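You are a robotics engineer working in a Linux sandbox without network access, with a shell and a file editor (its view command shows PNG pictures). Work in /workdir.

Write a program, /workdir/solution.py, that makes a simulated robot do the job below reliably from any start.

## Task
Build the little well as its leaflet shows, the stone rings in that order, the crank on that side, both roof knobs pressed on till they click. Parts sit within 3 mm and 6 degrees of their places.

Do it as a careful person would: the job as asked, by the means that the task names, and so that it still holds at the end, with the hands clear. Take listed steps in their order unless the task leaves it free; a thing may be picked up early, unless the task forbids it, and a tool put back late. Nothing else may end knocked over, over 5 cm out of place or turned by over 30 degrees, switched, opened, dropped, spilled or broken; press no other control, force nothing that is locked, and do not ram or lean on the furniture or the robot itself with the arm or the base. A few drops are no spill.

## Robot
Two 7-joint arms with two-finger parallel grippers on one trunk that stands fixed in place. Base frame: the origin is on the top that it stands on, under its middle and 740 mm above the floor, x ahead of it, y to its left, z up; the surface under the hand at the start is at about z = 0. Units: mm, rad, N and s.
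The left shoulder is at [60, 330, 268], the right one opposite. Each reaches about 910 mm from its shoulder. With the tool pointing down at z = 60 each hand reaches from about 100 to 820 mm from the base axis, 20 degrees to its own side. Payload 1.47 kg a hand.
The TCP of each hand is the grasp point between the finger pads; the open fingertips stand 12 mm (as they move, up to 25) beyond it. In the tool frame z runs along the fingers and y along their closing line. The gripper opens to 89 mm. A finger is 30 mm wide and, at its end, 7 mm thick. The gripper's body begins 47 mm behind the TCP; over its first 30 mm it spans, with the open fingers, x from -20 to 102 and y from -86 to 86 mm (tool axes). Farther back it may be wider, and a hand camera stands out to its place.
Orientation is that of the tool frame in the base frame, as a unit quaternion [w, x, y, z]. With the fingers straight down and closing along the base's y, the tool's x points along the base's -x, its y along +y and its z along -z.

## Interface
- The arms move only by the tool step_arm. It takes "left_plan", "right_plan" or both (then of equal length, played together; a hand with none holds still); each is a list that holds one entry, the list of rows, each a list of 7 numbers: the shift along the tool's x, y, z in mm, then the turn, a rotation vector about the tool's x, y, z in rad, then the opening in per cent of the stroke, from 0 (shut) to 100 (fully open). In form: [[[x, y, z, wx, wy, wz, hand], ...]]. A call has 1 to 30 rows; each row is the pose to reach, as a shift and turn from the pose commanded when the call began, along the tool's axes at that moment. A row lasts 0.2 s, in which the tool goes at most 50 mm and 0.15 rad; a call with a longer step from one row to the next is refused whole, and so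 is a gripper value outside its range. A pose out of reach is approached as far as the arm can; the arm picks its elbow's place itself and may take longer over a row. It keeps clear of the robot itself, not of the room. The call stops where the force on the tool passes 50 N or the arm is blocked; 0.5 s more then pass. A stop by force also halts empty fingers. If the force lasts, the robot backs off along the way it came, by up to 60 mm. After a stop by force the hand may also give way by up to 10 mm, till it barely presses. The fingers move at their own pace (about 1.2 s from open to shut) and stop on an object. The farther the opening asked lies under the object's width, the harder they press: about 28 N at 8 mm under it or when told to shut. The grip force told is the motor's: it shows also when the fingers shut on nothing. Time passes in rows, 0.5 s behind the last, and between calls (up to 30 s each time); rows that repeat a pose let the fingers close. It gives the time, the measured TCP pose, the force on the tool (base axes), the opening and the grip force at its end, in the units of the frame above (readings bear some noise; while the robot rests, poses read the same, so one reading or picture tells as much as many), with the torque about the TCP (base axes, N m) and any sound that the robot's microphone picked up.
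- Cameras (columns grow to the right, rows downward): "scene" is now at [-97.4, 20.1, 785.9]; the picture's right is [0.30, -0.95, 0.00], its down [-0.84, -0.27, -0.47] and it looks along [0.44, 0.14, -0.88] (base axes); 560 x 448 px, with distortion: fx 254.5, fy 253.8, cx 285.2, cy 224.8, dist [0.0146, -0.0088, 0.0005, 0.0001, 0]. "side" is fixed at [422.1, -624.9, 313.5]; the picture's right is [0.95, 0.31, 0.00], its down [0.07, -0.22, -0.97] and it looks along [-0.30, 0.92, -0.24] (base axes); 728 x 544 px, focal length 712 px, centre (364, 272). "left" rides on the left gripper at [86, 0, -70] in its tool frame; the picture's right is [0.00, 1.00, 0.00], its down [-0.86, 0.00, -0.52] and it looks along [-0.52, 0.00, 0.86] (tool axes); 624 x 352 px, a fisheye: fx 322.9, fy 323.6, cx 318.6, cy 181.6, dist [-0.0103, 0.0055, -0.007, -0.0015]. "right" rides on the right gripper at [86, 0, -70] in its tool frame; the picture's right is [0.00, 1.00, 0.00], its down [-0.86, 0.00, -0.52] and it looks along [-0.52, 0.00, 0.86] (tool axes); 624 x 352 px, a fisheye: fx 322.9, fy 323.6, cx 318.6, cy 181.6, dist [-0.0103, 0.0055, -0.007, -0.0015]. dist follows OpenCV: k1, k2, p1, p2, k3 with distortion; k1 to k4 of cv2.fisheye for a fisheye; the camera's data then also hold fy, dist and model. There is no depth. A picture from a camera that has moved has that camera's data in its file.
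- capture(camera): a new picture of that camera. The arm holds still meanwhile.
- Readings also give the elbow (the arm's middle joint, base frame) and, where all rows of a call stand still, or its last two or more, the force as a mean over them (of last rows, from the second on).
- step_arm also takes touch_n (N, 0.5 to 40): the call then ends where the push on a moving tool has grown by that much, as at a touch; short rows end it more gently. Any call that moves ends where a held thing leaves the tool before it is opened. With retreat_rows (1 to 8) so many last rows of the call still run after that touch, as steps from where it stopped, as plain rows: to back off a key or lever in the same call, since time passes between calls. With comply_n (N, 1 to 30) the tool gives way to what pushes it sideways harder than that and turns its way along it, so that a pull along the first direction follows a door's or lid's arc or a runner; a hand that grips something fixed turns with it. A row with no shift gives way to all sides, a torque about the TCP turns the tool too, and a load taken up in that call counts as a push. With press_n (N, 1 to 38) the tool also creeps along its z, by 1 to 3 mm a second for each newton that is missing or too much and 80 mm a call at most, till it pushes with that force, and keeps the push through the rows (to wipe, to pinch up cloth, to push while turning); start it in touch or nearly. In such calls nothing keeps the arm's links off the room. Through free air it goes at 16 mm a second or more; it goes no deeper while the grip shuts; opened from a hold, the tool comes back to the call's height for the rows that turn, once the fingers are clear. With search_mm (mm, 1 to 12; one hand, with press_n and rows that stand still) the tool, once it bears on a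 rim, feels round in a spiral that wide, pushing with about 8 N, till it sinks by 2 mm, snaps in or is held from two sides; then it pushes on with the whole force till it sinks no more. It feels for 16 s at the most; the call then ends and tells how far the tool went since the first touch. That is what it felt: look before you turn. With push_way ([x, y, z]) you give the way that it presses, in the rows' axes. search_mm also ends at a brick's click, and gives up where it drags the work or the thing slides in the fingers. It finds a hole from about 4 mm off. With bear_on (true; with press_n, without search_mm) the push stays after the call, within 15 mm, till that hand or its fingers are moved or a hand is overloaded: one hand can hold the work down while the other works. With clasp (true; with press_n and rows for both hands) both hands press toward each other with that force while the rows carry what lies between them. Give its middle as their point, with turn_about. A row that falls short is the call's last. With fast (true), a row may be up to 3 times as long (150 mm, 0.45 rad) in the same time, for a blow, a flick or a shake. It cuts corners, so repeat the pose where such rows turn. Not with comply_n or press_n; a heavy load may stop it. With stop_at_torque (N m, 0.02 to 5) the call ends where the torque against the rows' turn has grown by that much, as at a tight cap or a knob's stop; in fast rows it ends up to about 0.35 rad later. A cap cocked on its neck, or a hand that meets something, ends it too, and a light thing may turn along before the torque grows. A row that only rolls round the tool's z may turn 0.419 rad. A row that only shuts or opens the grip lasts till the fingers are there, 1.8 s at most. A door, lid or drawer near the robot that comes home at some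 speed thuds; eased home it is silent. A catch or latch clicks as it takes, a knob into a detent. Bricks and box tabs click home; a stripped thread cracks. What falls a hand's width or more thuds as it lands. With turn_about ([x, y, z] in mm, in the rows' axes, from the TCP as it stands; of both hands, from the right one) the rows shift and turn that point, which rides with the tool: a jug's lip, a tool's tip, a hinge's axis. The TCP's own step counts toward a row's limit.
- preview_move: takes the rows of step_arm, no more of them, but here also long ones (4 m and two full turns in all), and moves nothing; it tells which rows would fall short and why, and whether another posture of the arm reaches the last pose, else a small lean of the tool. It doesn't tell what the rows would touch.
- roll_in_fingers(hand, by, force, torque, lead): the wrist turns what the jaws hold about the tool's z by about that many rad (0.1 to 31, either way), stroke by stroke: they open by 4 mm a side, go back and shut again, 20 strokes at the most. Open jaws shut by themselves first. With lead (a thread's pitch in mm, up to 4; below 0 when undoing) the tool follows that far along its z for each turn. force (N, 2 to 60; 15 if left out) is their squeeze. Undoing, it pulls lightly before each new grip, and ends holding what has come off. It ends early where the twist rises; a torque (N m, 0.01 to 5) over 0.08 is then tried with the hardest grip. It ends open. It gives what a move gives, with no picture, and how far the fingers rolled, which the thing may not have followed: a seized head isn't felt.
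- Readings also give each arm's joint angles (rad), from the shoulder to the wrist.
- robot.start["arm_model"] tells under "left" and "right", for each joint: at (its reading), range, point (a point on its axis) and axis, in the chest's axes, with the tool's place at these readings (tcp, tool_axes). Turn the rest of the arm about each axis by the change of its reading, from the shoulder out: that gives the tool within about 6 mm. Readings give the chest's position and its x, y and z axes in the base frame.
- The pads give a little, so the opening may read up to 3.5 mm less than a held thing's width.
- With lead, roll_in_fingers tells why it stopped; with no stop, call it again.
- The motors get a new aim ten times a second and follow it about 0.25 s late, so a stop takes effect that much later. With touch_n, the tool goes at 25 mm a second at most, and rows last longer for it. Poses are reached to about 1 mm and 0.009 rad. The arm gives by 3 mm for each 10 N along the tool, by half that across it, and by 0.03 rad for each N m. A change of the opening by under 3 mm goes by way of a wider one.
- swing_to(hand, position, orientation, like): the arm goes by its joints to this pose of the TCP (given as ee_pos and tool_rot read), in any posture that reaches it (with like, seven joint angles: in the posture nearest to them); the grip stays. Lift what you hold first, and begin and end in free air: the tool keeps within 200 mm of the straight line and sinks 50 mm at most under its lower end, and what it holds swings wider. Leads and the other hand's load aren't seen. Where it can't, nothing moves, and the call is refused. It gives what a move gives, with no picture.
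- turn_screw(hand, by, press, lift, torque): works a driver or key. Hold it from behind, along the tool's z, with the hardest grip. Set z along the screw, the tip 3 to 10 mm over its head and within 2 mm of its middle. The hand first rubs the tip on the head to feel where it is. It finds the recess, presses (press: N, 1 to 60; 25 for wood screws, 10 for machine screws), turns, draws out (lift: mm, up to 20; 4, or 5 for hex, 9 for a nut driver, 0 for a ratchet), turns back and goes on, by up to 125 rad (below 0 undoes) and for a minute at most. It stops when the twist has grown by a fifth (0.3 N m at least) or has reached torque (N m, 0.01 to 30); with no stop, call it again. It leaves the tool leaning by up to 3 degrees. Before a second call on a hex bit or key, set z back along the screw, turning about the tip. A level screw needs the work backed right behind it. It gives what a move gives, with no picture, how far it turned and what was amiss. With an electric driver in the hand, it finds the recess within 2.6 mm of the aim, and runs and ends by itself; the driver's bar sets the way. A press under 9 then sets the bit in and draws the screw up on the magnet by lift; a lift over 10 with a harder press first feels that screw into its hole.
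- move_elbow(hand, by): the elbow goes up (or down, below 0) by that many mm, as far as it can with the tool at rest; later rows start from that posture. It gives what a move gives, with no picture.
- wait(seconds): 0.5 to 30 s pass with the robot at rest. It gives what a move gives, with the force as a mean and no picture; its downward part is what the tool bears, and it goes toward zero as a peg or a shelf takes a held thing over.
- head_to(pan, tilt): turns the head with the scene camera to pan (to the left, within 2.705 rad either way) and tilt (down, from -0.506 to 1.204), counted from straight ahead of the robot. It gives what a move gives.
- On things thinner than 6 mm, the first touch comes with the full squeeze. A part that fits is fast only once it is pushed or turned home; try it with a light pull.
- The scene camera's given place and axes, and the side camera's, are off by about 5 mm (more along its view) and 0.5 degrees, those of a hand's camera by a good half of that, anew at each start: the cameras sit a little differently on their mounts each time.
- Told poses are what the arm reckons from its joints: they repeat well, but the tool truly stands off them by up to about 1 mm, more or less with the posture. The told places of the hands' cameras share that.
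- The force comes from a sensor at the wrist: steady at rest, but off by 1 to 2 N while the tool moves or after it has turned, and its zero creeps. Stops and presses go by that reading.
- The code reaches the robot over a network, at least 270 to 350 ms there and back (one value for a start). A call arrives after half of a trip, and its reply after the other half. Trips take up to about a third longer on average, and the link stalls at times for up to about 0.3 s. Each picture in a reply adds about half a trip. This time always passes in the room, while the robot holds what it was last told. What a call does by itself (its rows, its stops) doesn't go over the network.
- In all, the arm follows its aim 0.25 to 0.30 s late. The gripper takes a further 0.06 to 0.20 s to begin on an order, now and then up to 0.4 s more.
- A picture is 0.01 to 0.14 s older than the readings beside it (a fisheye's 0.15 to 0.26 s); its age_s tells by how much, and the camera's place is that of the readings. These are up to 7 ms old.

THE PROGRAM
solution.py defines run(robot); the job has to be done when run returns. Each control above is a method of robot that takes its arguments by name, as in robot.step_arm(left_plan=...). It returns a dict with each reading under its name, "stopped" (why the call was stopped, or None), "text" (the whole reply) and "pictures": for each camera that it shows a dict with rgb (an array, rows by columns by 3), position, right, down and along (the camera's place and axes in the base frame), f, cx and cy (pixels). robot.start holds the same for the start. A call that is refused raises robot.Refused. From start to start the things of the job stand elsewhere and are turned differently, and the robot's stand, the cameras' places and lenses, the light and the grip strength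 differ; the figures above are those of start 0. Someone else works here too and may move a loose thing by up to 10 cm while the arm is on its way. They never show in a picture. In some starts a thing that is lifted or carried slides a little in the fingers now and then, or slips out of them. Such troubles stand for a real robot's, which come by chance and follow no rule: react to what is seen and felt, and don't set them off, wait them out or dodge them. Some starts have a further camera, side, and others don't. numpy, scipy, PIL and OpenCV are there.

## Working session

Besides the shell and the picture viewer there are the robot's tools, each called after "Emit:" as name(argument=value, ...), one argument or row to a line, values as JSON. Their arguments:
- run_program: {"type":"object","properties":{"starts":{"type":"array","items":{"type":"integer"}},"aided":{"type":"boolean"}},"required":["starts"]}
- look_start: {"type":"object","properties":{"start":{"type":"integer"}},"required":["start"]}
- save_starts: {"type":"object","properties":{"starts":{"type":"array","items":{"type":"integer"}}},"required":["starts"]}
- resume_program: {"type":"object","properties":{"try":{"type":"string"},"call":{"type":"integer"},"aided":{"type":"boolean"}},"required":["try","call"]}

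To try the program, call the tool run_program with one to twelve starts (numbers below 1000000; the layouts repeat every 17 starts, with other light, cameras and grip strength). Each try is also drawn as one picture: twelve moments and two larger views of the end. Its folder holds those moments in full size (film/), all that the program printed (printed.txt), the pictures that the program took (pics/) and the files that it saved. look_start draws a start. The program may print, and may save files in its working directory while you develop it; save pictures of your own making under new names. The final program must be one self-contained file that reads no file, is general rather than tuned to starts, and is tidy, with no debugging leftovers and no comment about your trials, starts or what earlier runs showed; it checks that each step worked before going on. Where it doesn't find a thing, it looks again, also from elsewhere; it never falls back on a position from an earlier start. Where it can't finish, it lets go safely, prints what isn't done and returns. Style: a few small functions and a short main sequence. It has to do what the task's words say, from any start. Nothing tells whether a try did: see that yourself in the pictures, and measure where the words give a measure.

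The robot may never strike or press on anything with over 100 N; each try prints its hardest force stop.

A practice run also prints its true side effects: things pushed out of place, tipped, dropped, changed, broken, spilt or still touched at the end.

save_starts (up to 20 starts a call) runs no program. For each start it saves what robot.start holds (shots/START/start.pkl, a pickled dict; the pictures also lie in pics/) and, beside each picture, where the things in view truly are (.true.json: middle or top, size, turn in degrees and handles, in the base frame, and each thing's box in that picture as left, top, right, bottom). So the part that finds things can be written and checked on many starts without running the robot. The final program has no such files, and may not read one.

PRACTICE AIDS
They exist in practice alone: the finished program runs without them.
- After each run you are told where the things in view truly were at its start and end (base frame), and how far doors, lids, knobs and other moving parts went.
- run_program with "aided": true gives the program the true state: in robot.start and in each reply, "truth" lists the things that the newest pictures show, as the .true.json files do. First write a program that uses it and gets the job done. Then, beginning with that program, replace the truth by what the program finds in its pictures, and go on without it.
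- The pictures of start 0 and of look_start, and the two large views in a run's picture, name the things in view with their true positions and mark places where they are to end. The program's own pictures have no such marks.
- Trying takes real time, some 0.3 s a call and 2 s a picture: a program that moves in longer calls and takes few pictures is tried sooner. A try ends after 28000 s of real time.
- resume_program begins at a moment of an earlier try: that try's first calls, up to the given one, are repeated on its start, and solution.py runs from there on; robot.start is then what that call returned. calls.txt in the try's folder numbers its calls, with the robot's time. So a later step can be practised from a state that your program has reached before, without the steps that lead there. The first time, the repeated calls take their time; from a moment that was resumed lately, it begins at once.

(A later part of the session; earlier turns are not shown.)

```bash
cd /workdir && sed -n 270,281p src/30_sight.py && sed -n 1,90p src/40_arm.py
```

```text
        signs, yaws = bail_signs, range(-90, 90, 2)
    else:
        return pose
    return max((pose @ turn(z=yaw) for yaw in yaws), key=lambda turned: sum(signs(turned, view, screens) for view in views))


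def table_edge(view, beyond):
    """The strength and y of the longest step from light to dark that runs along x, beyond a given y."""
    cells = grid(spot(view.camera)[0] + np.arange(-200, 200, 8), np.arange(beyond, beyond + 500), [0])[:, :, 0]
    light = np.where(view.sees(cells), sample(view.tint[..., 0], view.project(cells)), np.nan)
    drop = np.sort(np.nan_to_num(light[:, :-6] - light[:, 6:], nan=-1), 0)[-24:].mean(0, where=np.arange(24)[:, None] < 8)
    return drop.max(), beyond + 3 + drop.argmax()
# ---------------------------------------------------------------- an arm

class Trouble(Exception):
    """A step didn't work out; it may be tried anew."""


class Refusal(Trouble):
    """The robot wouldn't make a move."""


class NoWay(Trouble):
    """There is no clear way to a place."""


class Missing(Trouble):
    """A thing isn't to be found anywhere."""


def wrap(angle):
    return (angle + np.pi) % (2 * np.pi) - np.pi


class Arm:
    """Kinematics, clear paths and the moves of one arm. The room gives the solids to keep clear of."""

    def __init__(self, robot, name, room):
        self.robot, self.name, self.room = robot, name, room
        self.reply = robot.start
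        self.grip, self.aim = self.opening, self.pose
        self.mount_error = np.eye(4)
        self.carry(None, None)
        self.clicked = False
        model = robot.start["arm_model"][name]
        chest = shift(*robot.start["chest position"])
        chest[:3, :3] = np.transpose(robot.start["chest axes"])
        # Near the end of a rolling joint's range the arm would swing its elbow about by itself.
        self.limits = np.array(model["range"]) + np.outer([0.13, 0, 0.13, 0, 0.13, 0, 0.13], (1, -1))
        self.axes, self.pivots = unit(model["axis"] @ chest[:3, :3].T), moved(chest, model["point"])
        tool = shift(*model["tcp"])
        tool[:3, :3] = np.transpose(model["tool_axes"])
        upright = self.links(-np.array(model["at"]))
        self.flange = upright[7] @ chest @ tool
        self.axes = np.array([link[:3, :3] @ axis for link, axis in zip(upright, self.axes)])
        self.pivots = np.array([moved(link, pivot) for link, pivot in zip(upright, self.pivots)])
        self.foot = self.pivots[0] * (1, 1, 0)
        outward = np.array([1, np.sign(self.foot[1]), 1])
        self.spheres = np.array([(link, *(self.foot + outward * point), radius)
                                 for link, a, b, radius in LINKS for point in np.linspace(a, b, 3)])
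        self.column = [rod(64, (0, 10), shift(*self.foot)), rod(50, (0, 200), shift(*self.foot)),
                       box((-105, 0), (-35, 35), (0, 70), shift(*self.foot))]
        self.mount = inv(self.pose) @ camera_pose(robot.start["pictures"][name])

    def reading(self, key):
        return np.array(self.reply[f"{self.name}_{key}"], float)

    @property
    def pose(self):
        pose = shift(*self.reading("ee_pos"))
        pose[:3, :3] = Rotation.from_quat(np.roll(self.reading("tool_rot"), -1)).as_matrix()
        return pose

    @property
    def joints(self):
        return self.reading("joint angles")

    @property
    def opening(self):
        return float(self.reading("gripper_width"))

    @property
    def hand(self):
        """The gripper and its load as spheres in the tool's frame."""
        return np.vstack([hand_spheres(self.grip), self.load])

    def carry(self, part, held):
        """Notes which part the fingers hold, and its pose in the tool's frame."""
        self.part, self.held, self.load = part, held, np.zeros((0, 4))
        if part:
            points = np.unique(np.rint(outline(placed(held, part.kind.shape), spot(self.mount), 16)[0] / 3), axis=0) * 3
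            self.load, part.pose = np.column_stack([points, np.full(len(points), 2)]), None

    def over(self, tools, rise):
        """The poses raised by so much. Close to its column the arm can rise only if it goes outward too."""
        outward, poses = (tools[..., :3, 3] - self.foot) * (1, 1, 0), np.array(tools)
        slope = np.maximum(122 - norm(outward, axis=-1, keepdims=True), 0) / 70
        poses[..., :3, 3] += rise * (slope * unit(outward) + (0, 0, 1))
        return poses

    def leftmost(self):
        """The greatest y that the arm takes up."""
```

```bash
cd /workdir && cat src/50_room.py src/55_leaflet.py
```

```text
# ---------------------------------------------------------------- finding things

SURE, LIKELY = 0.24, 0.19  # the least scores of a fit that are believed: at first sight, and after a close look


class Thing:
    """A thing of the kit. Its riders are the parts that stand in it or on it.

    Once it has been handled it may have fallen, and its haunts are the poses above the table that it may be in."""

    def __init__(self, name, pose=None):
        self.name, self.kind, self.pose, self.riders, self.haunts = name, KINDS[name], pose, [], []

    @property
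    def solids(self):
        return [] if self.pose is None else placed(self.pose, self.kind.shape)

    @property
    def laden(self):
        """Its kind, with the riders as part of the shape."""
        if not self.riders:
            return self.kind
        more = placed(inv(self.pose), [solid for rider in self.riders for solid in rider.solids])
        return self.kind._replace(shape=self.kind.shape + more, period=360)

    @property
    def forms(self):
        """The kinds that it may look like."""
        return [KINDS[self.name], *TUMBLED.get(self.name, [])] if self.haunts and not self.riders else [self.laden]

    @property
    def sure(self):
        return LIKELY if self.haunts else SURE

    def lose(self):
        """Gives up its pose, so that it is looked for anew."""
        self.haunts, self.pose = [*self.haunts[-3:], self.pose], None

    def adopt(self, found):
        self.kind = self.kind if self.riders else found.kind
        self.move_to(found.pose)

    def move_to(self, pose):
        for rider in self.riders:
            rider.pose = pose @ inv(self.pose) @ rider.pose
        self.pose = pose


class Room:
    """What is known of the place. Things not known are taken to be no higher than the clutter."""

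    def __init__(self):
        self.wall, self.wall_strength, self.clutter = 2000, 0.12, 275
        self.base, self.leaflet, self.block = Thing("base"), Thing("leaflet"), Thing("block")
        self.idle_arm, self.parts, self.views = [], [], []
        self.ghosts, self.shunned = [], []

    @property
    def posts(self):
        """The posts that stand on the base, by the number of their socket."""
        return {int(spot(inv(self.base.pose) @ part.pose)[0] > 0): part for part in self.base.riders if part.name == "post"}

    @property
    def loose(self):
        return [part for part in self.parts if part not in self.base.riders]

    @contextmanager
    def without(self, parts):
        """The room as if these parts were gone."""
        every, self.parts = self.parts, [part for part in self.parts if part not in parts]
        yield
        self.parts = every

    def fixed(self):
        wall = box((-500, 1500), (self.wall, self.wall + 500), (0, 1500))
        return [wall, *HEAD_POLE, *self.idle_arm, *self.leaflet.solids[:1]]

    def things(self, but=()):
        return [solid for thing in (self.base, self.block, *self.parts) if thing not in but for solid in thing.solids]

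    def floor(self):
        return placed(shift(z=self.clutter), TABLE)

    def solids(self):
        return self.fixed() + self.things() + self.floor() + self.ghosts

    def tall(self):
        """What the wrist may meet when it comes low."""
        return placed(shift(z=-15), self.floor()) + [solid for solid in self.things() + self.ghosts if solid.half.max() > 12
                                                     and solid.pose[2, 3] + abs(solid.pose[2, :3]) @ solid.half > 40]

    def note(self, view):
        """Keeps a view of the table, and takes the wall to stand just behind the table's edge in it."""
        self.views.append(view)
        strength, edge = table_edge(view, int(spot(view.camera)[1]) + 30)
        if strength > self.wall_strength:
            self.wall, self.wall_strength = edge + 5, strength

    def search(self, thing, views, middle, half, decoys=(), yaws=None):
        """The best fit for a thing within half of the middle, apart from the other things."""
        kind, others = thing.kind, self.things([thing, *thing.riders])
        others += self.leaflet.solids[:1] if thing is not self.leaflet else []
        alike = [solid for other in (self.block, *self.parts) for solid in other.solids
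                 if other not in (thing, *thing.riders) and likeness(kind.paint, np.array(PAINTS[other.kind.paint][0])) > 0.5]
        plan, fits = Plan(views, middle[:2], half, [*HEAD_POLE, *decoys, *(alike if thing.haunts else others)]), []
        for form in thing.forms[:2]:
            guesses = plan.guesses(kind if thing.riders else form, np.eye(4), yaws or range(0, form.period or 1, 5))
            if thing.haunts:
                guesses += plan.guesses(form, form.lying[0], range(0, 360, 5), 10) if form.lying else []
                guesses = [landed(form, pose, views[-1], others) for pose in guesses] + thing.haunts
            fits += [settle(form, pose, views, HEAD_POLE + others, *((6, 2) if thing.haunts else ())) for pose in guesses]
        fits = [found for found in fits if np.median(distance([*others, *decoys], moved(found.pose, found.kind.probes))) > 2]
        return max(fits, key=lambda found: found.score, default=NOTHING)


def landed(kind, pose, view, solids):
    """Where a part rests on the solids that, in the view, seems to lie on the table in this pose."""
    middle = spot(pose @ kind.shape[0].pose)
    rise = spot(dropped(kind.shape, pose, solids) @ kind.shape[0].pose)[2] - middle[2]
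    sight = spot(view.camera) - middle
    return dropped(kind.shape, shift(*sight[:2] * rise / sight[2]) @ pose, solids)


def postures_like(thing, found, solids):
    """The forms and poses that a fallen thing may have where one fit has it."""
    axis = found.pose[:, 2] if found.kind.lying else found.pose[:, 0]
    along = shift(*spot(found.pose @ found.kind.shape[0].pose)[:2]) @ turn(z=np.angle(axis[:2] @ (1, 1j), deg=True))
    for form in thing.forms:
        yield form, found.pose
        for rest in (np.eye(4), *form.lying):
            for spin in spins(30 if max(form.shape[0].half) < 15 and (form.period or not is_upright(rest)) else 180):
                yield form, dropped(form.shape, along @ spin @ shift(*-spot(rest @ form.shape[0].pose)[:2]) @ rest, solids)


def look_from(arm, poses, costs):
    """The view from the best of the poses, in a list that is empty if the arm doesn't get there."""
    try:
        return [] if arm.travel(poses, costs) is None else [arm.look()]
    except Trouble as trouble:
        print(f"Leaving out a look: {trouble}")
        return []


def look_down(arm, target, distances, turned=0, lean=0, arounds=range(0, 360, 60)):
    """Takes a picture round a spot from above, with its long side about along y unless turned."""
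    ways = [moved(turn(z=around) @ turn(y=lean + more), (0, 0, -1)) for around in arounds for more in (0, 15)]
    poses = arm.view_poses(np.array(target), np.unique(np.round(ways, 6), axis=0), distances)
    cameras = turn(z=turned) @ poses @ arm.mount
    costs = 100 * (1 + cameras[:, 2, 2]) + 10 * (1 + poses[:, 2, 2]) + 8 * abs(cameras[:, 0, 0]) * (not lean)
    covered = [hidden(arm.room.things(), np.array([target]) + (0, 0, 8), spot(pose @ arm.mount))[0] for pose in poses[::12]]
    views = look_from(arm, poses, costs + 30 * np.repeat(covered, 12) + norm(spot(poses) - target, axis=1) / 15 * bool(lean))
    for view in views:
        arm.room.note(view)
    return views


def park(arm):
    """Takes an arm high over the table; gives the solids that it then takes up."""
    arm.travel([shift(*(arm.foot + (270, -50, 350))) @ turn(z=yaw) @ DOWN for yaw in range(-60, 61, 30)])
    return arm.solids(range(1, 8)) + [ball(110, moved(arm.pose, (20, 0, -70)))]


def find_base(arm, room):
    start = spot(arm.pose)[1] - 100
    for x, dy in itertools.product((280, 480, 150), (0, -250, 250, -500)):
        views = look_down(arm, (x, start + dy, 0), (400, 440))
        found = room.search(room.base, views, (x, start + dy), (300, 450)) if views else NOTHING
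        if found.score > SURE:
            room.base.pose = found.pose
            return
    raise Trouble("didn't find the base")


def find_leaflet(arm, room):
    x, y, _ = spot(room.base.pose)
    for dy in (0, 150, -150, 300, -300):
        look_down(arm, (x + 200, y + dy, 0), (400, 440))
        found = room.search(room.leaflet, room.views, (x + 280, y), (160, 500), yaws=range(-110, -69))
        if found.score > SURE:
            room.leaflet.pose, room.clutter = found.pose, 170
            return
    raise Trouble("didn't find the leaflet")


def examine(arm, room, thing, hunch, decoys):
    """Looks closely at what may be the thing: from above and then from all round, where false fits fail."""
    views = look_down(arm, hunch, (190, 230, 280), 45, 20 * (hunch[2] > 40))
    found = room.search(thing, views, hunch, (150, 150), decoys) if views else NOTHING
    log('above', found.score, None if found.pose is None else untwist(found.pose))
    if thing is not room.block and found.score > 0.7 * SURE:
        room.ghosts += placed(found.pose, found.kind.shape)
        for around in (0, 120, 240):
            views += look_down(arm, middle_of(found), (150, 190, 230), lean=32, arounds=around + np.array([-30, 0, 30]))
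        others = room.things([thing])
        fits = [settle(form, pose, views, HEAD_POLE + others, 6, 4) for form, pose in postures_like(thing, found, others)]
        found = max(fits, key=lambda found: found.score)
        DEV('examined', arm, thing, views, found, fits)
    return found, views


def middle_of(found):
    return moved(found.pose, found.kind.probes).mean(0)


def find(arm, room, thing, around):
    """Finds a thing in the views so far, or else in new ones, first from over a spot. What isn't sure is looked at closely."""
    x, y, _ = spot(room.base.pose)
    lookouts = [(x + dx, y + dy) for dx in (-130, 130) for dy in (-190, 0, 190)]
    lookouts = [around[:2], around[:2], *sorted(lookouts, key=lambda at: norm(at - around[:2]))]
    room.ghosts = [solid for pose in thing.haunts for solid in placed(pose, thing.kind.shape)]
    views = room.views[-1:] if thing.haunts else room.views[-6:]
    for lap in range(3):
        decoys = []
        for k, at in enumerate(lookouts):
            found = room.search(thing, views, (x, y), np.array([300, 320]) + 12 * k, decoys) if views else NOTHING
            plain = not thing.haunts and found.score > SURE * (1 if len(views) > 2 else 1.5)
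            if not plain and found.score > SURE / 2:
                hunch = middle_of(found)
                log('hunch', thing.name, k, found.score, untwist(found.pose))
                room.ghosts += placed(found.pose, found.kind.shape)
                found, views = examine(arm, room, thing, hunch, decoys)
                decoys.append(ball(12, hunch))
            log('find', thing.name, [form is found.kind for form in thing.forms], k, found.score, None if found.pose is None else untwist(found.pose))
            if found.score > LIKELY:
                room.ghosts = []
                return thing.adopt(found._replace(pose=faced(thing.name, found.pose, views, room.things([thing]))))
            views = look_down(arm, (*at, 0), (270, 310), 90 * ((k + lap) % 2), 25 * (k == 1))
    raise Missing(f"didn't find the {thing.name}")


def find_posts(room):
    """Finds which way the two posts stand in their block."""
    block = room.block
    block.pose = settle(block.kind, block.pose, room.views, (), 8).pose
    block.riders = [Thing("post", faced("post", block.pose @ nest, room.views, block.solids)) for nest in NESTS]
    room.parts = list(block.riders)


def calibrate_on_base(arm, room):
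    views = []
    for yaw in (90, 180, 270):
        offers = list(itertools.product((0, -20, 20), (115, 145, 185)))
        poses = [shift(*spot(room.base.pose)[:2], z) @ turn(z=yaw + more) @ DOWN for more, z in offers]
        views += look_from(arm, poses, [abs(more) / 4 + z / 4 for more, z in offers])
    if len(views) < 2:
        raise Trouble("couldn't get a close look at the base")
    room.base.pose = calibrate(arm, room.base.kind.shape, room.base.pose, views)


def survey(arm, room):
    """Finds the base, the leaflet and all parts, and calibrates the hand's camera."""
    find_base(arm, room)
    find_leaflet(arm, room)
    x, y, _ = spot(room.base.pose)
    for dx, dy in ((110, 170), (-110, 170), (-130, -150), (110, -150)):
        look_down(arm, (x + dx, y + dy, 0), (300, 340))
    find(arm, room, room.block, np.array([x, y + 150]))
    find_posts(room)
    room.clutter = 55
    calibrate_on_base(arm, room)
    find_posts(room)
    for name in ("roof", "beam", "windlass", "red ring", "cream ring", "grey ring", "grey ring", "knob", "knob", "pail"):
        room.parts.append(Thing(name))
        find(arm, room, room.parts[-1], np.array([x - 100, y + 100]))
# ---------------------------------------------------------------- reading the leaflet

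# Patches of the sheet: the flanks of the rings in steps 2 and 3, in the order in which they go on,
# and the two ends of the well as drawn from above, where the crank may stand out.
RING_MARKS = [dots(u + np.r_[-10:-4.9:0.5, 5:10.1:0.5], v + np.r_[-4:3.1:0.5], [0])
              for u, v in ((-50, 222.5), (-50, 240), (50.5, 225), (50.5, 241))]
CRANK_MARKS = [dots(u + np.r_[-6:6.1:0.5], np.r_[43:53:0.5], [0]) for u in (170, 78)]

# Where a part belongs on the base, how far above that it meets what guides it, the sockets whose posts do that,
# and how far aside it may seem to sit: until the roof is on, the posts may lean with it.
Place = namedtuple("Place", "pose depth guides slack", defaults=[(), 3])


def inks(arm, room, marks):
    """Yields the tints in patches of the leaflet, against its paper, from one viewpoint after another."""
    leaflet = room.leaflet
    for far, aside, tilt in itertools.product((175, 215), (0, 15, -15), (0, 15)):
        sheet = leaflet.pose @ SHEET
        way = (sheet @ turn(-tilt, aside))[:3, 2] * -1
        poses = arm.view_poses(moved(sheet, np.vstack(marks).mean(0)), [way], [far])
        for view in look_from(arm, poses, 30 * abs((poses @ arm.mount)[:, 2, 0])):
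            leaflet.pose = fit(leaflet.kind.shape, leaflet.pose, [view, *room.views[:2]], (8, 8, 0, 0, 0, 2)).pose
            if view.sees(moved(leaflet.pose @ SHEET, np.vstack(marks))).all():
                around = [mark.mean(0) + dots(np.r_[-24:25:2], np.r_[-6:7:2], [0]) for mark in marks]
                tints, papers = ([view.tints(moved(leaflet.pose @ SHEET, mark)) for mark in some] for some in (marks, around))
                yield [tint - paper[paper[:, 0] > np.percentile(paper[:, 0], 80)].mean(0) for tint, paper in zip(tints, papers)]


def lead(values):
    """By how much the greatest value exceeds the next."""
    return np.diff(np.sort(values))[-1]


def read_rings(arm, room):
    """The rings from the bottom up: the reddest drawn is the red one, and the warmest other one the cream one."""
    for patches in inks(arm, room, RING_MARKS):
        tints = np.array([patch[patch[:, 0] < np.median(patch[:, 0])].mean(0) for patch in patches])
        red = tints[:, 1].argmax()
        warmth = np.where(np.arange(4) == red, -1, tints[:, 1] + tints[:, 2])
        log('rings', tints[:, 1], warmth)
        if lead(tints[:, 1]) > 0.06 and lead(warmth) > 0.02:
            return [{red: "red ring", warmth.argmax(): "cream ring"}.get(k, "grey ring") for k in range(4)]
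    raise Trouble("couldn't read the order of the rings")


def read_crank(arm, room):
    """The windlass's turn on the base: 0 with its crank on the right, 180 with it on the left."""
    for patches in inks(arm, room, CRANK_MARKS):
        wood = [np.percentile(patch[:, 1], 98) for patch in patches]
        log('crank', np.array(wood))
        if lead(wood) > 0.05:
            return 180 * np.argmax(wood)
    raise Trouble("couldn't read the side of the crank")


def read_steps(arm, room):
    rings, crank = read_rings(arm, room), read_crank(arm, room)
    return [*((name, Place(SHAFT @ shift(z=12 * k), 46 - 12 * k)) for k, name in enumerate(rings)),
            ("pail", Place(SEAT, 6)),
            *(("post", Place(socket, 18)) for socket in SOCKETS[::-1]),
            ("windlass", Place(shift(0, 8.3, 87.6) @ turn(z=crank), 9, (0, 1), 7)),
            ("beam", Place(shift(0, 20, 126), 45, (0, 1), 7)),
            ("roof", Place(shift(0, 20, 127), 35, (0, 1))),
            *(("knob", Place(SOCKETS[k] @ shift(z=150), 7, (k,), 3.5)) for k in (0, 1))]
```

```bash
cd /workdir && cat src/60_pick.py
```

```text
# ---------------------------------------------------------------- ways to hold a part

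SLANTS = (0, 8, -8, 16, -16, 24, -24, 32, -32, 42, -42, 52, -52)
LYING_SLANTS = (58, 50, 42, 34, 24, 0)
GAPS = (7, 5, 3.5, 2.5)  # between each open finger and the part
DETOUR = 35  # what it costs to set a part down on the way


def grasp(width, depth, slant):
    """The tool's pose round the origin, slanted about its closing line, with its lowest corner at this depth."""
    aside = 11 * np.tanh(slant / 22)
    over = (depth - (15 - abs(aside)) * np.sin(np.radians(abs(slant)))) / np.cos(np.radians(slant))
    return turn(y=slant) @ DOWN @ shift(aside, 0, over - fingertip(width))


def holds_of(part):
    """The tool's poses in a part's frame, by point, yaw, half turn and slant; their costs; and which do for building."""
    kind, (width, points, depth, yaws, rolls) = part.kind, part.kind.pinch
    grasps = [grasp(width, depth, slant) for slant in SLANTS]
    if kind.lying and not is_upright(part.pose):
        grasps += [turn(y=tilt(part.pose) * side) @ grasp(width, width / 2 - 1.8, -side * slant)
                   for side in (1, -1) for slant in LYING_SLANTS]
    holds = np.array([[[shift(*point) @ turn(x=roll) @ turn(z=yaw + half) @ grasps for half in (0, 180)]
                       for yaw in yaws] for point in points for roll in rolls])
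    lean = 180 - tilt(holds)
    rank = np.arange(len(holds)).reshape(-1, 1, 1, 1) // len(rolls)
    askew = abs(np.sin(np.radians(2 * np.reshape(yaws, (-1, 1, 1))))) * bool(kind.period)
    tips = (holds @ [[-15, 15], [0, 0], [fingertip(width)] * 2, [1, 1]])[..., 2, :]
    free = Arm.hand_room(holds.reshape(-1, 4, 4), hand_spheres(width + 2), kind.shape).reshape(lean.shape) > 0
    builds = free & (rank == 0) & (lean < 38) & (tips.min(-1) > 0.5) & (not kind.rolls)
    return holds, np.where(free, lean / 2 + DETOUR * (lean > 45) + 3 * rank + 5 * askew, np.inf), builds


def clearance(arm, width, tools, solids, gap=GAPS[-1]):
    """How far the hand keeps from the solids when it comes down to these poses, open by the gap, and shuts to the width."""
    rooms = [arm.hand_room(arm.over(tools, rise), hand_spheres(width + 2 * gap), solids) for rise in (0, 15, 35, 60, 90, 120)]
    return np.min([*rooms, arm.hand_room(tools, hand_spheres(width), solids)], 0)


def tightness(arm, width, tools, solids):
    clear = clearance(arm, width, tools, solids)
    return np.where(clear > 1, 200 / np.maximum(clear, 1) ** 2, np.inf)


def opening_at(arm, room, part, tool):
    """The opening that leaves the most play, to the part as well as to what stands round it."""
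    width, solids = part.kind.pinch.width, room.things([part])
    return width + 2 * max(GAPS, key=lambda gap: min(gap, clearance(arm, width, tool[None], solids, gap)[0]))


def strain(arm, tools):
    """The cost of the postures at these poses, which is more where the arm can't rise from them as it is."""
    joints, costs = arm.postures(tools)
    return costs / 4 + 20 * ~arm.follow(joints, [arm.over(tools, rise) for rise in (25, 50, 75)])


def awkwardness(arm, room, width, tools, costs, but):
    """Adds the cost of having the hand at these poses: infinite if it can't get there without touching other things."""
    hand, solids = hand_spheres(width), room.things(but) + room.fixed() + arm.column
    terms = (lambda some: np.where((tilt(some) > 113) & (arm.hand_room(some, hand, TABLE) > 0.8), 0, np.inf),
             lambda some: tightness(arm, width, some, solids),
             lambda some: 8 * (arm.hand_room(some, hand[hand[:, 3] > 10], room.floor()) < 0),
             lambda some: strain(arm, some),
             lambda some: arm.postures(arm.over(some, 70))[1] / 4)
    costs = costs + np.zeros(tools.shape[:-2])
    for term in terms:
        left = np.isfinite(costs)
        costs[left] += term(tools[left]) if left.any() else 0
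    return costs


def hold_options(arm, room, part, place):
    """The ways to hold the part, what each costs, and with which it goes straight to its place, if it has one."""
    (holds, costs, builds), width = holds_of(part), part.kind.pinch.width
    take = awkwardness(arm, room, width, part.pose @ holds, costs, [part])
    give = np.full(take.shape, np.inf)
    if place:
        give = awkwardness(arm, room, width, room.base.pose @ place.pose @ holds, np.where(builds, 0, np.inf), [part])
        give = give.min({0: (1, 2), 180: 2, 360: ()}[part.kind.period], keepdims=True) + np.zeros(take.shape)
        give -= np.nan_to_num(give.min(), posinf=0)
    left = np.isfinite(take)
    return holds[left], (take + np.minimum(give, DETOUR + 15))[left], (give < DETOUR + 15)[left]


def choose(arm, room, name, place):
    """The part to pick up next: one of this name that was handled before, or the handiest, or one that is in its way."""
    named, offers = [part for part in room.loose if part.name == name], []
    detour = max(DETOUR - 10 * len(room.shunned), 10)
    named = [part for part in named if part.haunts] or named
    for part in named:
        others = [other for other in room.loose if other is not part]
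        with room.without(others):
            holds, costs, _ = hold_options(arm, room, part, place)
            tools = part.pose @ holds
            joints = arm.postures(tools)[0] if len(tools) else None
        if len(tools):
            tight = np.array([np.where(arm.wrist_room(joints, other.solids) > 12, 0, np.inf)
                              + tightness(arm, part.kind.pinch.width, tools, other.solids) for other in others] + [0 * costs])
            costs += np.minimum(tight, detour).sum(0) + shunning(room, tools)
            worst = tight[:, costs.argmin()]
            offers.append((costs.min(), others[worst.argmax()] if worst.max() > detour else part))
            log('offer', name, costs.min(), offers[-1][1].name, worst.max())
    return min(offers, key=lambda offer: offer[0])[1] if offers else named[0]


def shunning(room, tools):
    """The cost of being like poses in which there was trouble."""
    return sum(20 * (norm((tools - pose)[:, :2, 3], axis=1) < 80) * np.exp(-2 * ((tools - pose)[:, :3, :3] ** 2).sum((1, 2)))
               for pose in room.shunned)


# ---------------------------------------------------------------- picking up

def raised(arm, room, tools):
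    """The poses lifted until the hand and its load are well over the things."""
    rises, solids, hand = np.arange(168, -1, -6), room.things() + room.floor(), np.vstack([arm.hand, hand_spheres(0)])
    clear = np.cumprod([arm.hand_room(arm.over(tools, rise), hand, solids) > 12 for rise in rises], 0)
    return np.array([arm.over(tool, rises[max(count - 1, 0)]) for count, tool in zip(clear.sum(0), tools)])


def lift(arm, room):
    high = raised(arm, room, arm.aim[None])[0]
    if not np.allclose(high, arm.aim):
        arm.move(high, 15)


def go_over(arm, room, tools, costs):
    """Goes over the best of the poses from which the tool can come straight down; gives its index."""
    order = np.argsort(costs)[:np.isfinite(costs).sum()]
    for some in (order[k:k + 12] for k in range(0, min(len(order), 60), 12)):
        best = arm.travel(raised(arm, room, tools[some]), costs[some], tools[some])
        if best is not None:
            return some[best]
    raise NoWay("found no clear way")


def come_down(arm, tool, force):
    """Goes over the pose and then down to it; tells whether a touch stopped it."""
    arm.move(arm.over(tool, max(spot(arm.aim)[2] - spot(tool)[2], 0)))
    return arm.feel(tool, 5, force)


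def look_again(arm, room, part):
    """Finds the part anew under the hand, for it may have been moved."""
    thing = room.block if part in room.block.riders else part
    view, before, screens = arm.look(), thing.pose, room.things([thing, *thing.riders])
    found = settle(thing.laden, before, [view], screens)
    other = room.search(thing, [view], spot(before), (170, 170))
    log('look', part.name, found.score, untwist(inv(before) @ found.pose)[[0, 1, 5]], 'other', other.score, untwist(other.pose) if other.score else None)
    DEV('hover', arm, part, view, before, found.pose)
    if found.score > max(thing.sure, other.score / (1.4 if thing.haunts else 1.1)):
        room.views.append(view)
    else:
        found, room.views = NOTHING if thing.haunts else other, [view]
    if found.score < thing.sure:
        room.shunned.append(arm.pose)
        thing.haunts = thing.haunts or [before]
        return find(arm, room, thing, spot(before))
    thing.adopt(found)
    part.pose = faced(part.name, part.pose, room.views[-5:] if part.haunts else room.views[-3:], room.things([part]))
    if thing is not part and settle(part.kind, part.pose, [view], room.things([part])).score < SURE / 2:
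        thing.riders.remove(part)
        look_again(arm, room, part)


def shut_on(arm, room, part, hold):
    """Takes a last look at the part between the fingers, centres them on it and shuts them."""
    view, screens = arm.look(), room.things([part])
    found, earlier = (fit(part.kind.shape, part.pose, [one], (2, 2, 0, 0, 0, 2), screens, shift(*spot(arm.aim)))
                      for one in (view, room.views[-1]))
    log('between', found.score, 'of', earlier.score, found.seen, untwist(inv(part.pose) @ found.pose)[[0, 1, 5]], 'hold', untwist(inv(DOWN) @ arm.aim)[3:])
    DEV('between', arm, part, view, part.pose)
    if found.score < max(part.sure, 0.55 * earlier.score):
        raise Trouble(f"the {part.name} isn't between the fingers")
    off = spot(found.pose @ hold) - spot(part.pose @ hold)
    if norm(off) > 1:
        arm.move(shift(*off) @ arm.aim)
    spin = heading(inv(found.pose) @ faced(part.name, found.pose, [*room.views[-3:], view], screens))
    arm.set_grip(0)
    log('shut', arm.opening, 'spin', spin)
    room.views = []
    if abs(arm.opening - part.kind.pinch.width + 1) > 4:
        raise Trouble(f"missed the {part.name}")
    return inv(hold) @ turn(z=45 * round(spin / 45))  # flat sides come to lie against the pads


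def drag(arm, room, part):
    """Draws a low part out from where the fingers can't get round it, with their shut tips pressed on it."""
    solids, points = room.things([part]) + room.fixed() + arm.column, skin(part.solids, 6) + (0, 0, 2)
    if points[:, 2].max() > 70:
        raise Trouble(f"can't get at the {part.name}")
    ways = (spins(15) @ shift(30))[:, :3, 3]
    rooms = np.minimum(distance(solids, points + np.multiply.outer((0.2, 0.6, 1), ways)[:, :, None]), 30)
    way = shift(*ways[(rooms.mean(2) + rooms.min(2)).sum(0).argmax()])
    columns = moved(part.pose, part.kind.pinch.points)[:, None] + dots([0], [0], np.arange(0, 30, 0.5))
    tops = [column[distance(part.solids, column) < 0.5][-1] for column in columns if distance(part.solids, column[0]) < 0.5]
    tools = np.array([shift(*top) @ spin @ turn(y=slant) @ DOWN @ shift(15 * np.sign(slant), 0, -fingertip(0))
                      for top in tops for spin in spins(30) for slant in SLANTS])
    arm.set_grip(0)
    costs = awkwardness(arm, room, 0, tools, (180 - tilt(tools)) / 2 + shunning(room, tools), [part])
    tool = tools[go_over(arm, room, tools, awkwardness(arm, room, 0, way @ tools, costs, [part]))]
    log('drag', part.name, spot(way), spot(tool), 180 - tilt(tool))
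    come_down(arm, shift(z=-4) @ tool, 3)
    arm.step(straight(arm.aim, way @ arm.aim, 4), press_n=5, push_way=(-arm.aim[2, :3]).tolist())
    part.lose()
    lift(arm, room)


def pick(arm, room, part, place):
    """Picks the part up, unless it has been moved or has to be; tells whether it is then held ready for its place."""
    holds, costs, ready = hold_options(arm, room, part, place)
    arm.grip = max(arm.grip, part.kind.pinch.width + 2 * GAPS[0])
    try:
        best = go_over(arm, room, part.pose @ holds, costs + shunning(room, part.pose @ holds))
    except NoWay:
        return drag(arm, room, part)
    kind, hold, planned = part.kind, holds[best], part.pose @ holds[best]
    log('hold', part.name, 'cost', costs[best], 'ready', ready[best], 'lean', 180 - tilt(hold), spot(hold))
    arm.set_grip(opening_at(arm, room, part, planned))
    hover = arm.aim
    look_again(arm, room, part)
    part.pose = min(part.pose @ spins(part.kind.period), key=lambda pose: norm(untwist(inv(planned) @ pose @ hold)[3:]))
    off = untwist(inv(planned) @ part.pose @ hold)
    if part.kind is not kind or norm(off[:3]) > 8 or norm(off[3:]) > 12 or arm.aim is not hover:
        return False
    if come_down(arm, part.pose @ hold, 5):
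        raise Trouble(f"touched something on the way to the {part.name}")
    held = shut_on(arm, room, part, hold)
    if part in room.block.riders:
        room.block.riders.remove(part)
    part.haunts = [part.pose] + ([room.base.pose @ shift(z=up) @ place.pose for up in (0, place.depth)] if place else [])
    DEV('gripped', arm, part)
    arm.carry(part, held)
    lift(arm, room)
    DEV('lifted', arm, part)
    return ready[best]
```

```bash
cd /workdir && cat src/70_put.py src/80_job.py dev/log.py dev/drops.py
```

```text
# ---------------------------------------------------------------- putting in place

# Tries at an opening, in steps along the camera's way of looking, which is measured worst, and across it.
NUDGES = 0.9 * np.array([(0, 0), (0, 0), (1, 0), (-1, 0), (0, 1), (0, -1), (2, 0), (-2, 0), (1, 1), (-1, -1), (1, -1), (-1, 1)])


def measure_hold(arm, room, view):
    """Works out from a picture how the part sits in the fingers, where it may have slid; tells whether it could."""
    part = arm.part
    pose, shape = view.tool @ arm.held, part.kind.shape
    pinch = view.tool @ shift(*min(moved(arm.held, part.kind.pinch.points), key=lambda point: norm(point - (0, 0, 20))))
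    firm = fit(shape, pose, [view], (1.5, 1.5, 0.3, 1, 1.5, 0.5), room.things(), pinch)
    slid = NOTHING
    for pivot in (0, 20, -20, 40, -40, 60, -60, 85, -85):
        if pivot == 0 or max(firm.score, slid.score) < 0.42:
            trial = fit(shape, pinch @ turn(y=pivot) @ inv(pinch) @ pose, [view], (4, 1, 9, 1, 10, 1), room.things(), pinch)
            slid = trial if trial.score >= 1.15 * slid.score else slid
    six = lambda found: untwist(inv(pinch) @ found.pose @ inv(pose) @ pinch)
    log('hold firm', firm.score, six(firm)[[0, 1, 4]], 'slid', slid.score, six(slid)[[0, 2, 4]], 'SLID' * (slid.score > 1.3 * firm.score))
    DEV('measure', arm, part, view, arm.held, room.base.pose)
    found = slid if slid.score > 1.3 * firm.score else firm
    if found.score > SURE:
        arm.carry(part, inv(view.tool) @ found.pose)
    view.screens += placed(view.tool @ arm.held, shape)
    return found.score > SURE


def measure_base(room, views):
    """Sets the base's pose right, as this posture of the arm sees it."""
    base = room.base
    found = fit(base.kind.shape, base.pose, views, (3, 3, 0.5, 0, 0, 1), room.things([base]))
    log('base', found.score, found.seen, untwist(inv(base.pose) @ found.pose)[[0, 1, 2, 5]])
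    if found.score > 0.35:
        base.move_to(found.pose)


def measure_posts(room, views):
    """Works out how the posts lean; under the roof they stand where its holes are."""
    roof = next((part for part in room.base.riders if part.name == "roof"), None)
    if roof:
        found = fit(roof.kind.shape, roof.pose, views, (3, 3, 0.5, 0, 1, 1.5), room.things([roof]))
        log('  roof', found.score, found.seen, untwist(inv(room.base.pose) @ found.pose))
        roof.pose = found.pose if found.score > 0.35 else roof.pose
    for k, post in room.posts.items():
        if roof:
            upright = room.base.pose @ SOCKETS[k]
            off = min(moved(roof.pose, [(-52, 0, 37), (52, 0, 37)]) - moved(upright, (0, 0, 150)), key=norm)
            post.pose = shift(*off[:2]) @ upright
            continue
        found = fit(post.kind.shape, post.pose, views, (0.5, 0.5, 0, 3, 3, 1), room.things([post]), post.pose @ shift(z=9))
        log('  post', found.score, found.seen, moved(inv(room.base.pose) @ found.pose, (0, 0, 157))[:2])
        post.pose = found.pose if found.score > 0.35 and found.seen > 0.07 else post.pose


def side_views(arm):
    """Pictures from the left and right of where the hand is, to see past what it holds."""
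    middle, views = arm.aim, []
    for side in (1, -1):
        poses = [shift(*side * far * middle[:3, 1] + (0, 0, up)) @ middle for far in (90, 65, 40) for up in (0, 30)]
        arm.move(next(filter(arm.can_move, poses), middle))
        views.append(arm.look())
        arm.move(middle)
    return views


def entry_shift(room, place):
    """The motion that takes a part from straight over its place to where the leaning posts meet it."""
    if not place.guides:
        return np.eye(4)
    height = (0, 0, 157 if spot(place.pose)[2] > 112 else 87)
    upright = np.array([moved(room.base.pose @ SOCKETS[k], height)[:2] for k in place.guides])
    leaning = np.array([moved(room.posts[k].pose, height)[:2] for k in place.guides])
    ways = [(points[-1] - points[0]) @ (1, 1j) for points in (upright, leaning)]
    yaw = np.angle(ways[1] * ways[0].conjugate(), deg=True) if len(place.guides) > 1 else 0
    return shift(*leaning.mean(0)) @ turn(z=yaw) @ shift(*-upright.mean(0))


def bring(arm, room, place):
    """Carries the part over its place and measures both; gives the pose on the base that the part is to take."""
    goals = place.pose @ spins(arm.part.kind.period)
    tools = room.base.pose @ goals @ inv(arm.held)
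    blind = [hidden(room.things(), moved(tool, arm.load[:, :3]), spot(tool @ arm.mount)).mean()
             for tool in shift(z=place.depth) @ tools]
    costs = awkwardness(arm, room, arm.part.kind.pinch.width, tools, 40 * np.array(blind) + shunning(room, tools), [])
    goal, held = goals[go_over(arm, room, tools, costs)], arm.held
    DEV('brought', arm, arm.part)
    views = side_views(arm) if place.guides else [arm.look()]
    if not any([measure_hold(arm, room, view) for view in views]):
        raise Trouble(f"can't make out the {arm.part.name} in the fingers")
    if tilt(inv(held) @ arm.held) > 14:
        raise Trouble(f"the {arm.part.name} has turned in the fingers")
    measure_base(room, views)
    if place.guides:
        measure_posts(room, views)
    return goal


def insert(arm, room, place, goal, nudge):
    """Lowers the part into its place, bringing leaning posts upright with it; gives how far it stayed short."""
    ahead = unit(arm.aim[:3, 0] * (1, 1, 0))
    home = shift(*nudge[0] * ahead + nudge[1] * np.cross(ahead, (0, 0, 1))) @ room.base.pose @ goal @ inv(arm.held)
    entry = entry_shift(room, place) @ home
    if arm.part.name == "knob":
        home = entry
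    if not (come_down(arm, shift(z=place.depth + 4) @ entry, 5) or arm.feel(shift(z=place.depth - 5) @ entry, 1.5, 5)):
        if not arm.feel(shift(z=min(2, place.depth - 5)) @ home, 4, 8):
            arm.feel(shift(z=-4) @ home, 1, 6)
    log('insert', nudge, 'short', spot(arm.pose)[2] - spot(home)[2], 'of', place.depth, 'foot', (spot(arm.pose @ arm.held) - spot(home @ arm.held))[:2])
    return spot(arm.pose)[2] - spot(home)[2]


def release(arm, room, pose):
    """Lets go of the part in this pose; from under one that is to topple the fingers are drawn back."""
    part = arm.part
    arm.carry(None, None)
    part.pose = pose
    arm.set_grip(part.kind.pinch.width + 2 * GAPS[-1] if part.kind.rolls else opening_at(arm, room, part, arm.aim))
    if part.kind.rolls:
        arm.move(arm.aim @ shift(z=-30), 8)
    lift(arm, room)


def put(arm, room, place):
    """Puts the held part in its place and lets go of it."""
    goal, part, held = bring(arm, room, place), arm.part, arm.held
    for nudge in NUDGES:
        short = insert(arm, room, place, goal, nudge)
        if -3.5 < short < min(4, place.depth / 3):
            return release(arm, room, room.base.pose @ goal)
        DEV('down', arm, part, arm.look(), arm.held, room.base.pose)
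        if 0.7 < short - place.depth < 8:
            # It met the rim early, so it is farther along the camera's line of sight than it seemed.
            sight = spot(arm.held) - spot(arm.mount)
            arm.carry(part, shift(*sight * (place.depth - short) / (arm.aim[2, :3] @ sight)) @ arm.held)
        arm.move(shift(z=max(place.depth - short, 0) + (42 if part.name == "post" else 14)) @ arm.aim, 10)
        measure_hold(arm, room, arm.look())
        if tilt(inv(held) @ arm.held) > 14:
            break
    raise Trouble(f"the {part.name} didn't go in")


def sits(room, part, place, views):
    """Whether the views show the part where it belongs."""
    kind = part.kind
    if not views or norm(spot(part.pose) - spot(room.base.pose @ place.pose)) > 15 or kind.rolls:
        return False
    measure_base(room, views)
    measure_posts(room, views)
    goal = min(room.base.pose @ place.pose @ spins(kind.period), key=lambda goal: norm(goal - part.pose))
    if tilt(inv(goal) @ part.pose) > 20 or kind.period == 360 and abs(heading(inv(goal) @ part.pose)) > 45:
        return False
    middle, screens = shift(z=kind.probes[:, 2].mean()), room.things([part])
    found = fit(kind.shape, goal, views, (5, 5, 5, 4, 4, 4 * bool(kind.period)), screens, goal @ middle)
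    pose = faced(part.name, found.pose, views, screens)
    off = untwist(inv(goal @ middle) @ pose @ middle)
    log('check', found.score, found.seen, off)
    for view in views: DEV('check', view.arm, part, view, goal)
    if found.score < 0.3 or norm(off[:2]) > place.slack or abs(off[2]) > 3 or norm(off[3:5]) > 6 or abs(off[5]) > 5.5:
        return False
    part.pose = pose if part.name == "post" else goal
    return True


def press_home(arm, room, knob):
    """Presses on a knob with shut fingers till it clicks."""
    arm.set_grip(0)
    tools = shift(*spot(knob.pose) + (0, 0, 18 + fingertip(0))) @ spins(30) @ DOWN
    tool = tools[go_over(arm, room, tools, np.zeros(len(tools)))]
    come_down(arm, shift(z=5) @ tool, 5)
    for force in (12, 20):
        if not arm.clicked:
            arm.feel(shift(z=-10) @ tool, 1, force)
    lift(arm, room)


# ---------------------------------------------------------------- setting down on the way

def free_spots(arm, room, radius):
    """The roomiest spots on the table round the base for a thing of this radius, each with its cost."""
    spots = dots(*2 * [np.arange(-240, 241, 20)], [0])
    spots = spots[norm(spots, axis=1) < 260] + spot(room.base.pose) * (1, 1, 0)
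    keep_off = ((room.things(), 0), (room.base.solids, 40), (room.fixed(), 50), (arm.column + HEAD_POLE, 80))
    space = np.min([distance(solids, spots + (0, 0, 5)) - more for solids, more in keep_off], 0) - radius
    chosen = []
    for k in np.argsort(-space)[:(space > 10).sum()]:
        if spots[k, 0] > arm.foot[0] and all(norm(spots[k] - other) > 70 for other, _ in chosen):
            chosen.append((spots[k], 300 / space[k] + 4000 / norm(spots[k] - arm.foot)))
    return chosen[:6]


def rests(kind, held):
    """Poses over the origin in which a held part can be let go, and their costs.

    It may stand, be about to drop onto its foot, lie, or at worst be as it hangs in the upright hand."""
    line, points = unit(held[1, :3] * (1, 1, 0)), skin(kind.shape, 4)
    tilts = {0: 0, 90: 60, -90: 60} if kind.lying else {0: 0}
    if kind.lying and points[:, 2].max() < 40:
        tilts.update({14: 4, -14: 4, 22: 8, -22: 8, 28: 14, -28: 14})
    turns = [(turn(x=roll), 0) for roll in kind.rolls] or [(turn(*line * angle), cost) for angle, cost in tilts.items()]
    hand = hand_spheres(kind.pinch.width)
    for turned, cost in [*turns, (DOWN @ held, 150)]:
        pose = shift(*-moved(turned, kind.probes).mean(0)) @ turned
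        lowest = moved(pose, points)[:, 2].min()
        drop = max(lowest + 1 - Arm.hand_room(shift(z=500) @ pose @ inv(held)[None], hand, TABLE)[0] + 500, 0)
        yield shift(z=drop - lowest) @ pose, cost + 8 * drop


def set_down(arm, room):
    """Sets the held part down on a free spot, so that it can be picked up in a better way; or else where it was."""
    part, kind, width = arm.part, arm.part.kind, arm.part.kind.pinch.width
    measure_hold(arm, room, arm.look())
    offers = [(shift(*at) @ spin @ rest, cost + more) for rest, more in rests(kind, arm.held)
              for at, cost in free_spots(arm, room, norm(moved(rest, skin(kind.shape, 10))[:, :2], axis=1).max())
              for spin in spins(30)]
    poses, costs = (np.array(column) for column in zip(*offers, (part.haunts[0], 200)))
    tools = poses @ inv(arm.held)
    costs = awkwardness(arm, room, width, tools, costs + shunning(room, tools), [])
    lying = np.flatnonzero((abs(tilt(poses) - 90) < 6) & np.isfinite(costs) & bool(kind.lying))
    if len(lying):
        slanted = grasp(width, width / 2 - 1.8, LYING_SLANTS[0])
        again = [shift(*moved(pose, kind.pinch.points[0])) @ turn(z=heading(pose @ turn(y=-90))) @ slanted for pose in poses[lying]]
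        costs[lying] += np.minimum(awkwardness(arm, room, width, np.array(again), 0, []), 80)
    pose = poses[go_over(arm, room, tools, costs)]
    log('set down', part.name, spot(pose), 'tilt', tilt(pose), costs.min())
    if not come_down(arm, shift(z=4) @ pose @ inv(arm.held), 4):
        arm.feel(shift(z=-10) @ arm.aim, 1, 3)
    release(arm, room, pose)
    if tilt(pose) < 1 and not (kind.lying and part.haunts and not is_upright(part.haunts[0])):
        part.haunts = [pose]
    else:
        part.lose()
# ---------------------------------------------------------------- the job

def free_hand(arm, room):
    """Gets the hand empty and up."""
    if not arm.part and arm.grip == 0:
        arm.set_grip(min(arm.opening + 8, FULLY_OPEN))
    lift(arm, room)
    if arm.part:
        set_down(arm, room)


def regroup(arm, room):
    """Frees the hand, and finds any part that has left the fingers."""
    free_hand(arm, room)
    for part in room.parts:
        if part.pose is None:
            find(arm, room, part, spot(arm.pose))


def advance(arm, room, part, place):
    """Brings a part nearer to its place, or out of the way if it has none; tells whether it is then in its place."""
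    if not (place and sits(room, part, place, room.views[-4:])):
        if not pick(arm, room, part, place):
            return False
        arm.clicked = False
        put(arm, room, place)
        if not sits(room, part, place, side_views(arm)):
            raise Trouble(f"the {part.name} doesn't sit right")
    if part.name == "knob" and not arm.clicked:
        press_home(arm, room, part)
        if not (arm.clicked and sits(room, part, place, side_views(arm))):
            raise Trouble("the knob didn't click on")
    return True


def fit_part(arm, room, name, place):
    """Does one step of the leaflet, trying anew after trouble."""
    room.shunned, arm.clicked = [], False
    for _ in range(24):
        part = None
        try:
            regroup(arm, room)
            part = choose(arm, room, name, place)
            if advance(arm, room, part, place if part.name == name else None):
                return room.base.riders.append(part)
        except Missing:
            raise
        except Trouble as trouble:
            print(f"Trying anew: {trouble}")
            log('TROUBLE', str(trouble), arm.reply['clock'], spot(arm.pose))
            room.shunned.append(arm.pose)
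            if part and part.pose is not None and part not in room.block.riders:
                part.lose()
            if len(room.shunned) >= 10:
                break
    raise Trouble(f"gave up on the {name}")


def withdraw(arm, room):
    """Sets down what the hand still holds and takes the arm out of the way."""
    try:
        free_hand(arm, room)
        park(arm)
    except Trouble as trouble:
        print(f"Couldn't withdraw: {trouble}")


def run(robot):
    room = Room()
    arm = Arm(robot, "left", room)
    steps = RESUME(arm, room)
    try:
        if not steps:
            room.wall = 13 + arm.leftmost()
            room.idle_arm = park(Arm(robot, "right", room))
            survey(arm, room)
            steps = read_steps(arm, room)
            log('wall', room.wall, 'base', untwist(room.base.pose), len(room.views))
        while steps:
            DEV('step', arm, room, steps)
            fit_part(arm, room, *steps[0])
            steps.pop(0)
    except Trouble as trouble:
        print(f"Not done: {trouble}; left to fit: {', '.join(name for name, _ in steps) or 'all'}")
        log('FAILED', str(trouble))
    withdraw(arm, room)
    log('END', arm.reply['clock'], time.process_time())
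import pickle, time, base64
np.set_printoptions(precision=2, suppress=True, linewidth=250)
LOG = open('log.txt', 'w') if __name__ != 'solution' else None
RECORD = []
RECFILE = open('record.pks', 'wb') if LOG else None
CALLS = [0]
STATE = None
def log(*a):
    print(*[('%.2f' % x if isinstance(x, float) else x) for x in a], file=LOG, flush=True)
_init = View.__init__
def _look(self):
    reply = self.robot.capture(camera=self.name); picture = reply['pictures'][self.name]; CALLS[0] += 1
    view = View(picture, self)
    view.raw = (picture, {k: x for k, x in self.reply.items() if k not in ('pictures', 'truth')} | {'truth': reply.get('truth')}, self.mount_error)
    try:
        truth = reply.get('truth') or []
        truth = truth['things'] if isinstance(truth, dict) else truth
        for t in truth if self.part else ():
            pose = self.pose @ self.held
            mine = moved(pose, {'post': (0, -6, 78.5), 'windlass': (11.7, 6, 6), 'beam': (0, 0, 5), 'roof': (0, 0, 18.5), 'knob': (0, 0, 9), 'pail': (0, 0, 16.5)}.get(self.part.name, (0, 0, 6)))
            if self.part.name.split()[-1] == t['name'].split()[-1] and norm(np.array(t['centre']) - mine) < 11.5:
                log('    truth-mine in tool', (np.array(t['centre']) - mine) @ self.pose[:3, :3], 'yaw', t['yaw'] - heading(pose) if self.part.kind.period else '', 'tilt', t['tilt'])
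    except Exception as e:
        log('truth?', repr(e))
    ALL.append(view.raw); pickle.dump(ALL.pop(), ALLFILE); ALLFILE.flush()
    return view
Arm.look = _look
EXAMFILE = open('exam.pks', 'wb') if LOG else None
ALL = []; ALLFILE = open('all.pks', 'wb') if LOG else None
def DEV(tag, arm, *a):
    if tag == 'step':
        room, steps = a; k = 12 - len(steps)
        NOW[:] = k, steps[0][0]
        log('== STEP', k, steps[0][0], 'clock', arm.reply['clock'], 'cpu', time.process_time(), 'call', CALLS[0])
        pickle.dump(dict(k=k, calls=CALLS[0], start={x: y for x, y in START[0].items() if x not in ('pictures', 'truth')} | {'pictures': {n: {x: y for x, y in p.items() if x != 'rgb'} for n, p in START[0]['pictures'].items()}},
                         mount=arm.mount_error, aim=arm.aim, grip=arm.grip, wall=room.wall, clutter=room.clutter, idle=[tuple(s) for s in room.idle_arm], steps=[(n, tuple(p)) for n, p in steps],
                         poses=[t.pose for t in (room.base, room.leaflet, room.block)], parts=[(t.name, t.pose, t in room.base.riders, t in room.block.riders) for t in room.parts]), open(f'state{k}.pkl', 'wb'))
        return
    if tag in ('lifted', 'brought'):
        if (NOW[0], tag) in DROPS and arm.part and arm.part.name == NOW[1]: _drop(arm, tag)
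        return
    if tag == 'examined':
        thing, views, found, fits = a
        log('examined', len(views), 'views', sorted([(round(f.score, 2), int(tilt(f.pose))) for f in fits], reverse=True)[:8])
        pickle.dump((tag, thing.name, [v.raw for v in views], (found.pose, thing.haunts, [tuple(s) for s in arm.room.things([thing])])), EXAMFILE); EXAMFILE.flush()
        return
    if tag == 'gripped':
        a = (a[0], arm.look(), a[0].pose)
    RECORD.append((tag, a[0].name, a[1].raw, a[2:]))
    pickle.dump(RECORD.pop(), RECFILE); RECFILE.flush()
START = []
_ainit = Arm.__init__
def _anew(self, robot, name, room):
    now = robot.start
    if STATE: robot.start = STATE['start']
    START.append(robot.start)
    _ainit(self, robot, name, room)
    robot.start = self.reply = now
Arm.__init__ = _anew
def RESUME(arm, room):
    if not STATE: return []
    s = STATE; CALLS[0] = s['calls']
    arm.mount_error, arm.aim, arm.grip = s['mount'], s['aim'], s['grip']
    room.wall, room.wall_strength, room.clutter, room.idle_arm = s['wall'], 9, s['clutter'], [Solid(*x) for x in s['idle']]
    room.base.pose, room.leaflet.pose, room.block.pose = s['poses']
    room.parts = [Thing(n, p) for n, p, *_ in s['parts']]
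    room.base.riders, room.block.riders = ([t for t, x in zip(room.parts, s['parts']) if x[k]] for k in (2, 3))
    if 'lost' in s:
        part = [t for t in room.loose if t.name == s['steps'][0][0]][s['lost']]
        if part in room.block.riders: room.block.riders.remove(part)
        part.haunts, part.pose, arm.aim, arm.grip = [part.pose, room.base.pose @ s['steps'][0][1][0]], None, arm.pose, 0
    arm.step([arm.aim])
    return [(n, Place(*p)) for n, p in s['steps']]
_call = Arm.call
def _logged(self, control, aim, **arguments):
    CALLS[0] += 1
    try:
        return _call(self, control, aim, **arguments)
    finally:
        for line in self.reply['text'].split('\n'):
            if any(w in line for w in ('leant', 'click', 'thud', 'sound', 'heard')): log('  TEXT', line[:200])
        stop = self.reply['stopped']
        if stop and 'changed by as much as was asked' not in stop: log('  STOP', control, stop[:160], 'opening', self.opening)
Arm.call = _logged
NOW, DROPS = [None, None], []
def _drop(arm, tag):
    DROPS.remove((NOW[0], tag)); log('INDUCED DROP', arm.part.name, tag, spot(arm.pose))
    part, held = arm.part, arm.held
    arm.carry(None, None); arm.set_grip(part.kind.pinch.width + 5); arm.carry(part, held); arm.set_grip(0)
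_swing = Arm.swing
def _swing_drop(self, start, goal):
    if (NOW[0], 'mid') in DROPS and self.part and self.part.name == NOW[1]:
        DROPS.remove((NOW[0], 'mid')); u = np.random.default_rng(NOW[0] + CALLS[0]).uniform(0.1, 0.7)
        mid = start + (goal - start) * u
        _swing(self, start, mid); log('INDUCED DROP', self.part.name, 'mid', spot(self.pose))
        far = norm(spot(self.tools(goal)) - spot(self.tools(mid))); n = int(max(far / 30, np.abs(goal - mid).max() / 0.06)) + 2
        poses = self.tools(np.linspace(mid, goal, n + 1)[1:6]); part, held = self.part, self.held
        self.carry(None, None); self.grip = part.kind.pinch.width + 5
        try: self.step(poses)
        except Trouble as e: log('drop?', e)
        _swing(self, self.joints, goal); self.carry(part, held); self.set_grip(0)
    _swing(self, start, goal)
Arm.swing = _swing_drop
_find = find
def find(arm, room, thing, around):
    _find(arm, room, thing, around)
    if thing.haunts:
        for t in (room.views[-1].raw[1].get('truth') or []):
            if t['name'].split()[-1] == thing.name.split()[-1]: log('    truth', t['name'], np.array(t['centre']), t['yaw'], t['tilt'])
_run = run
def run(robot):
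    dice = np.random.default_rng(int(robot.start['pictures']['scene']['rgb'].sum()))
    weights = np.array([1, 0.5, 0.5, 1, 3, 2, 2, 2, 2, 2, 2, 2])
    for k in dice.choice(12, 3, replace=False, p=weights / weights.sum()):
        DROPS.append((int(k), str(dice.choice(['lifted', 'lifted', 'mid', 'mid', 'brought']))))
    log('DROPS', sorted(DROPS))
    _run(robot)
```

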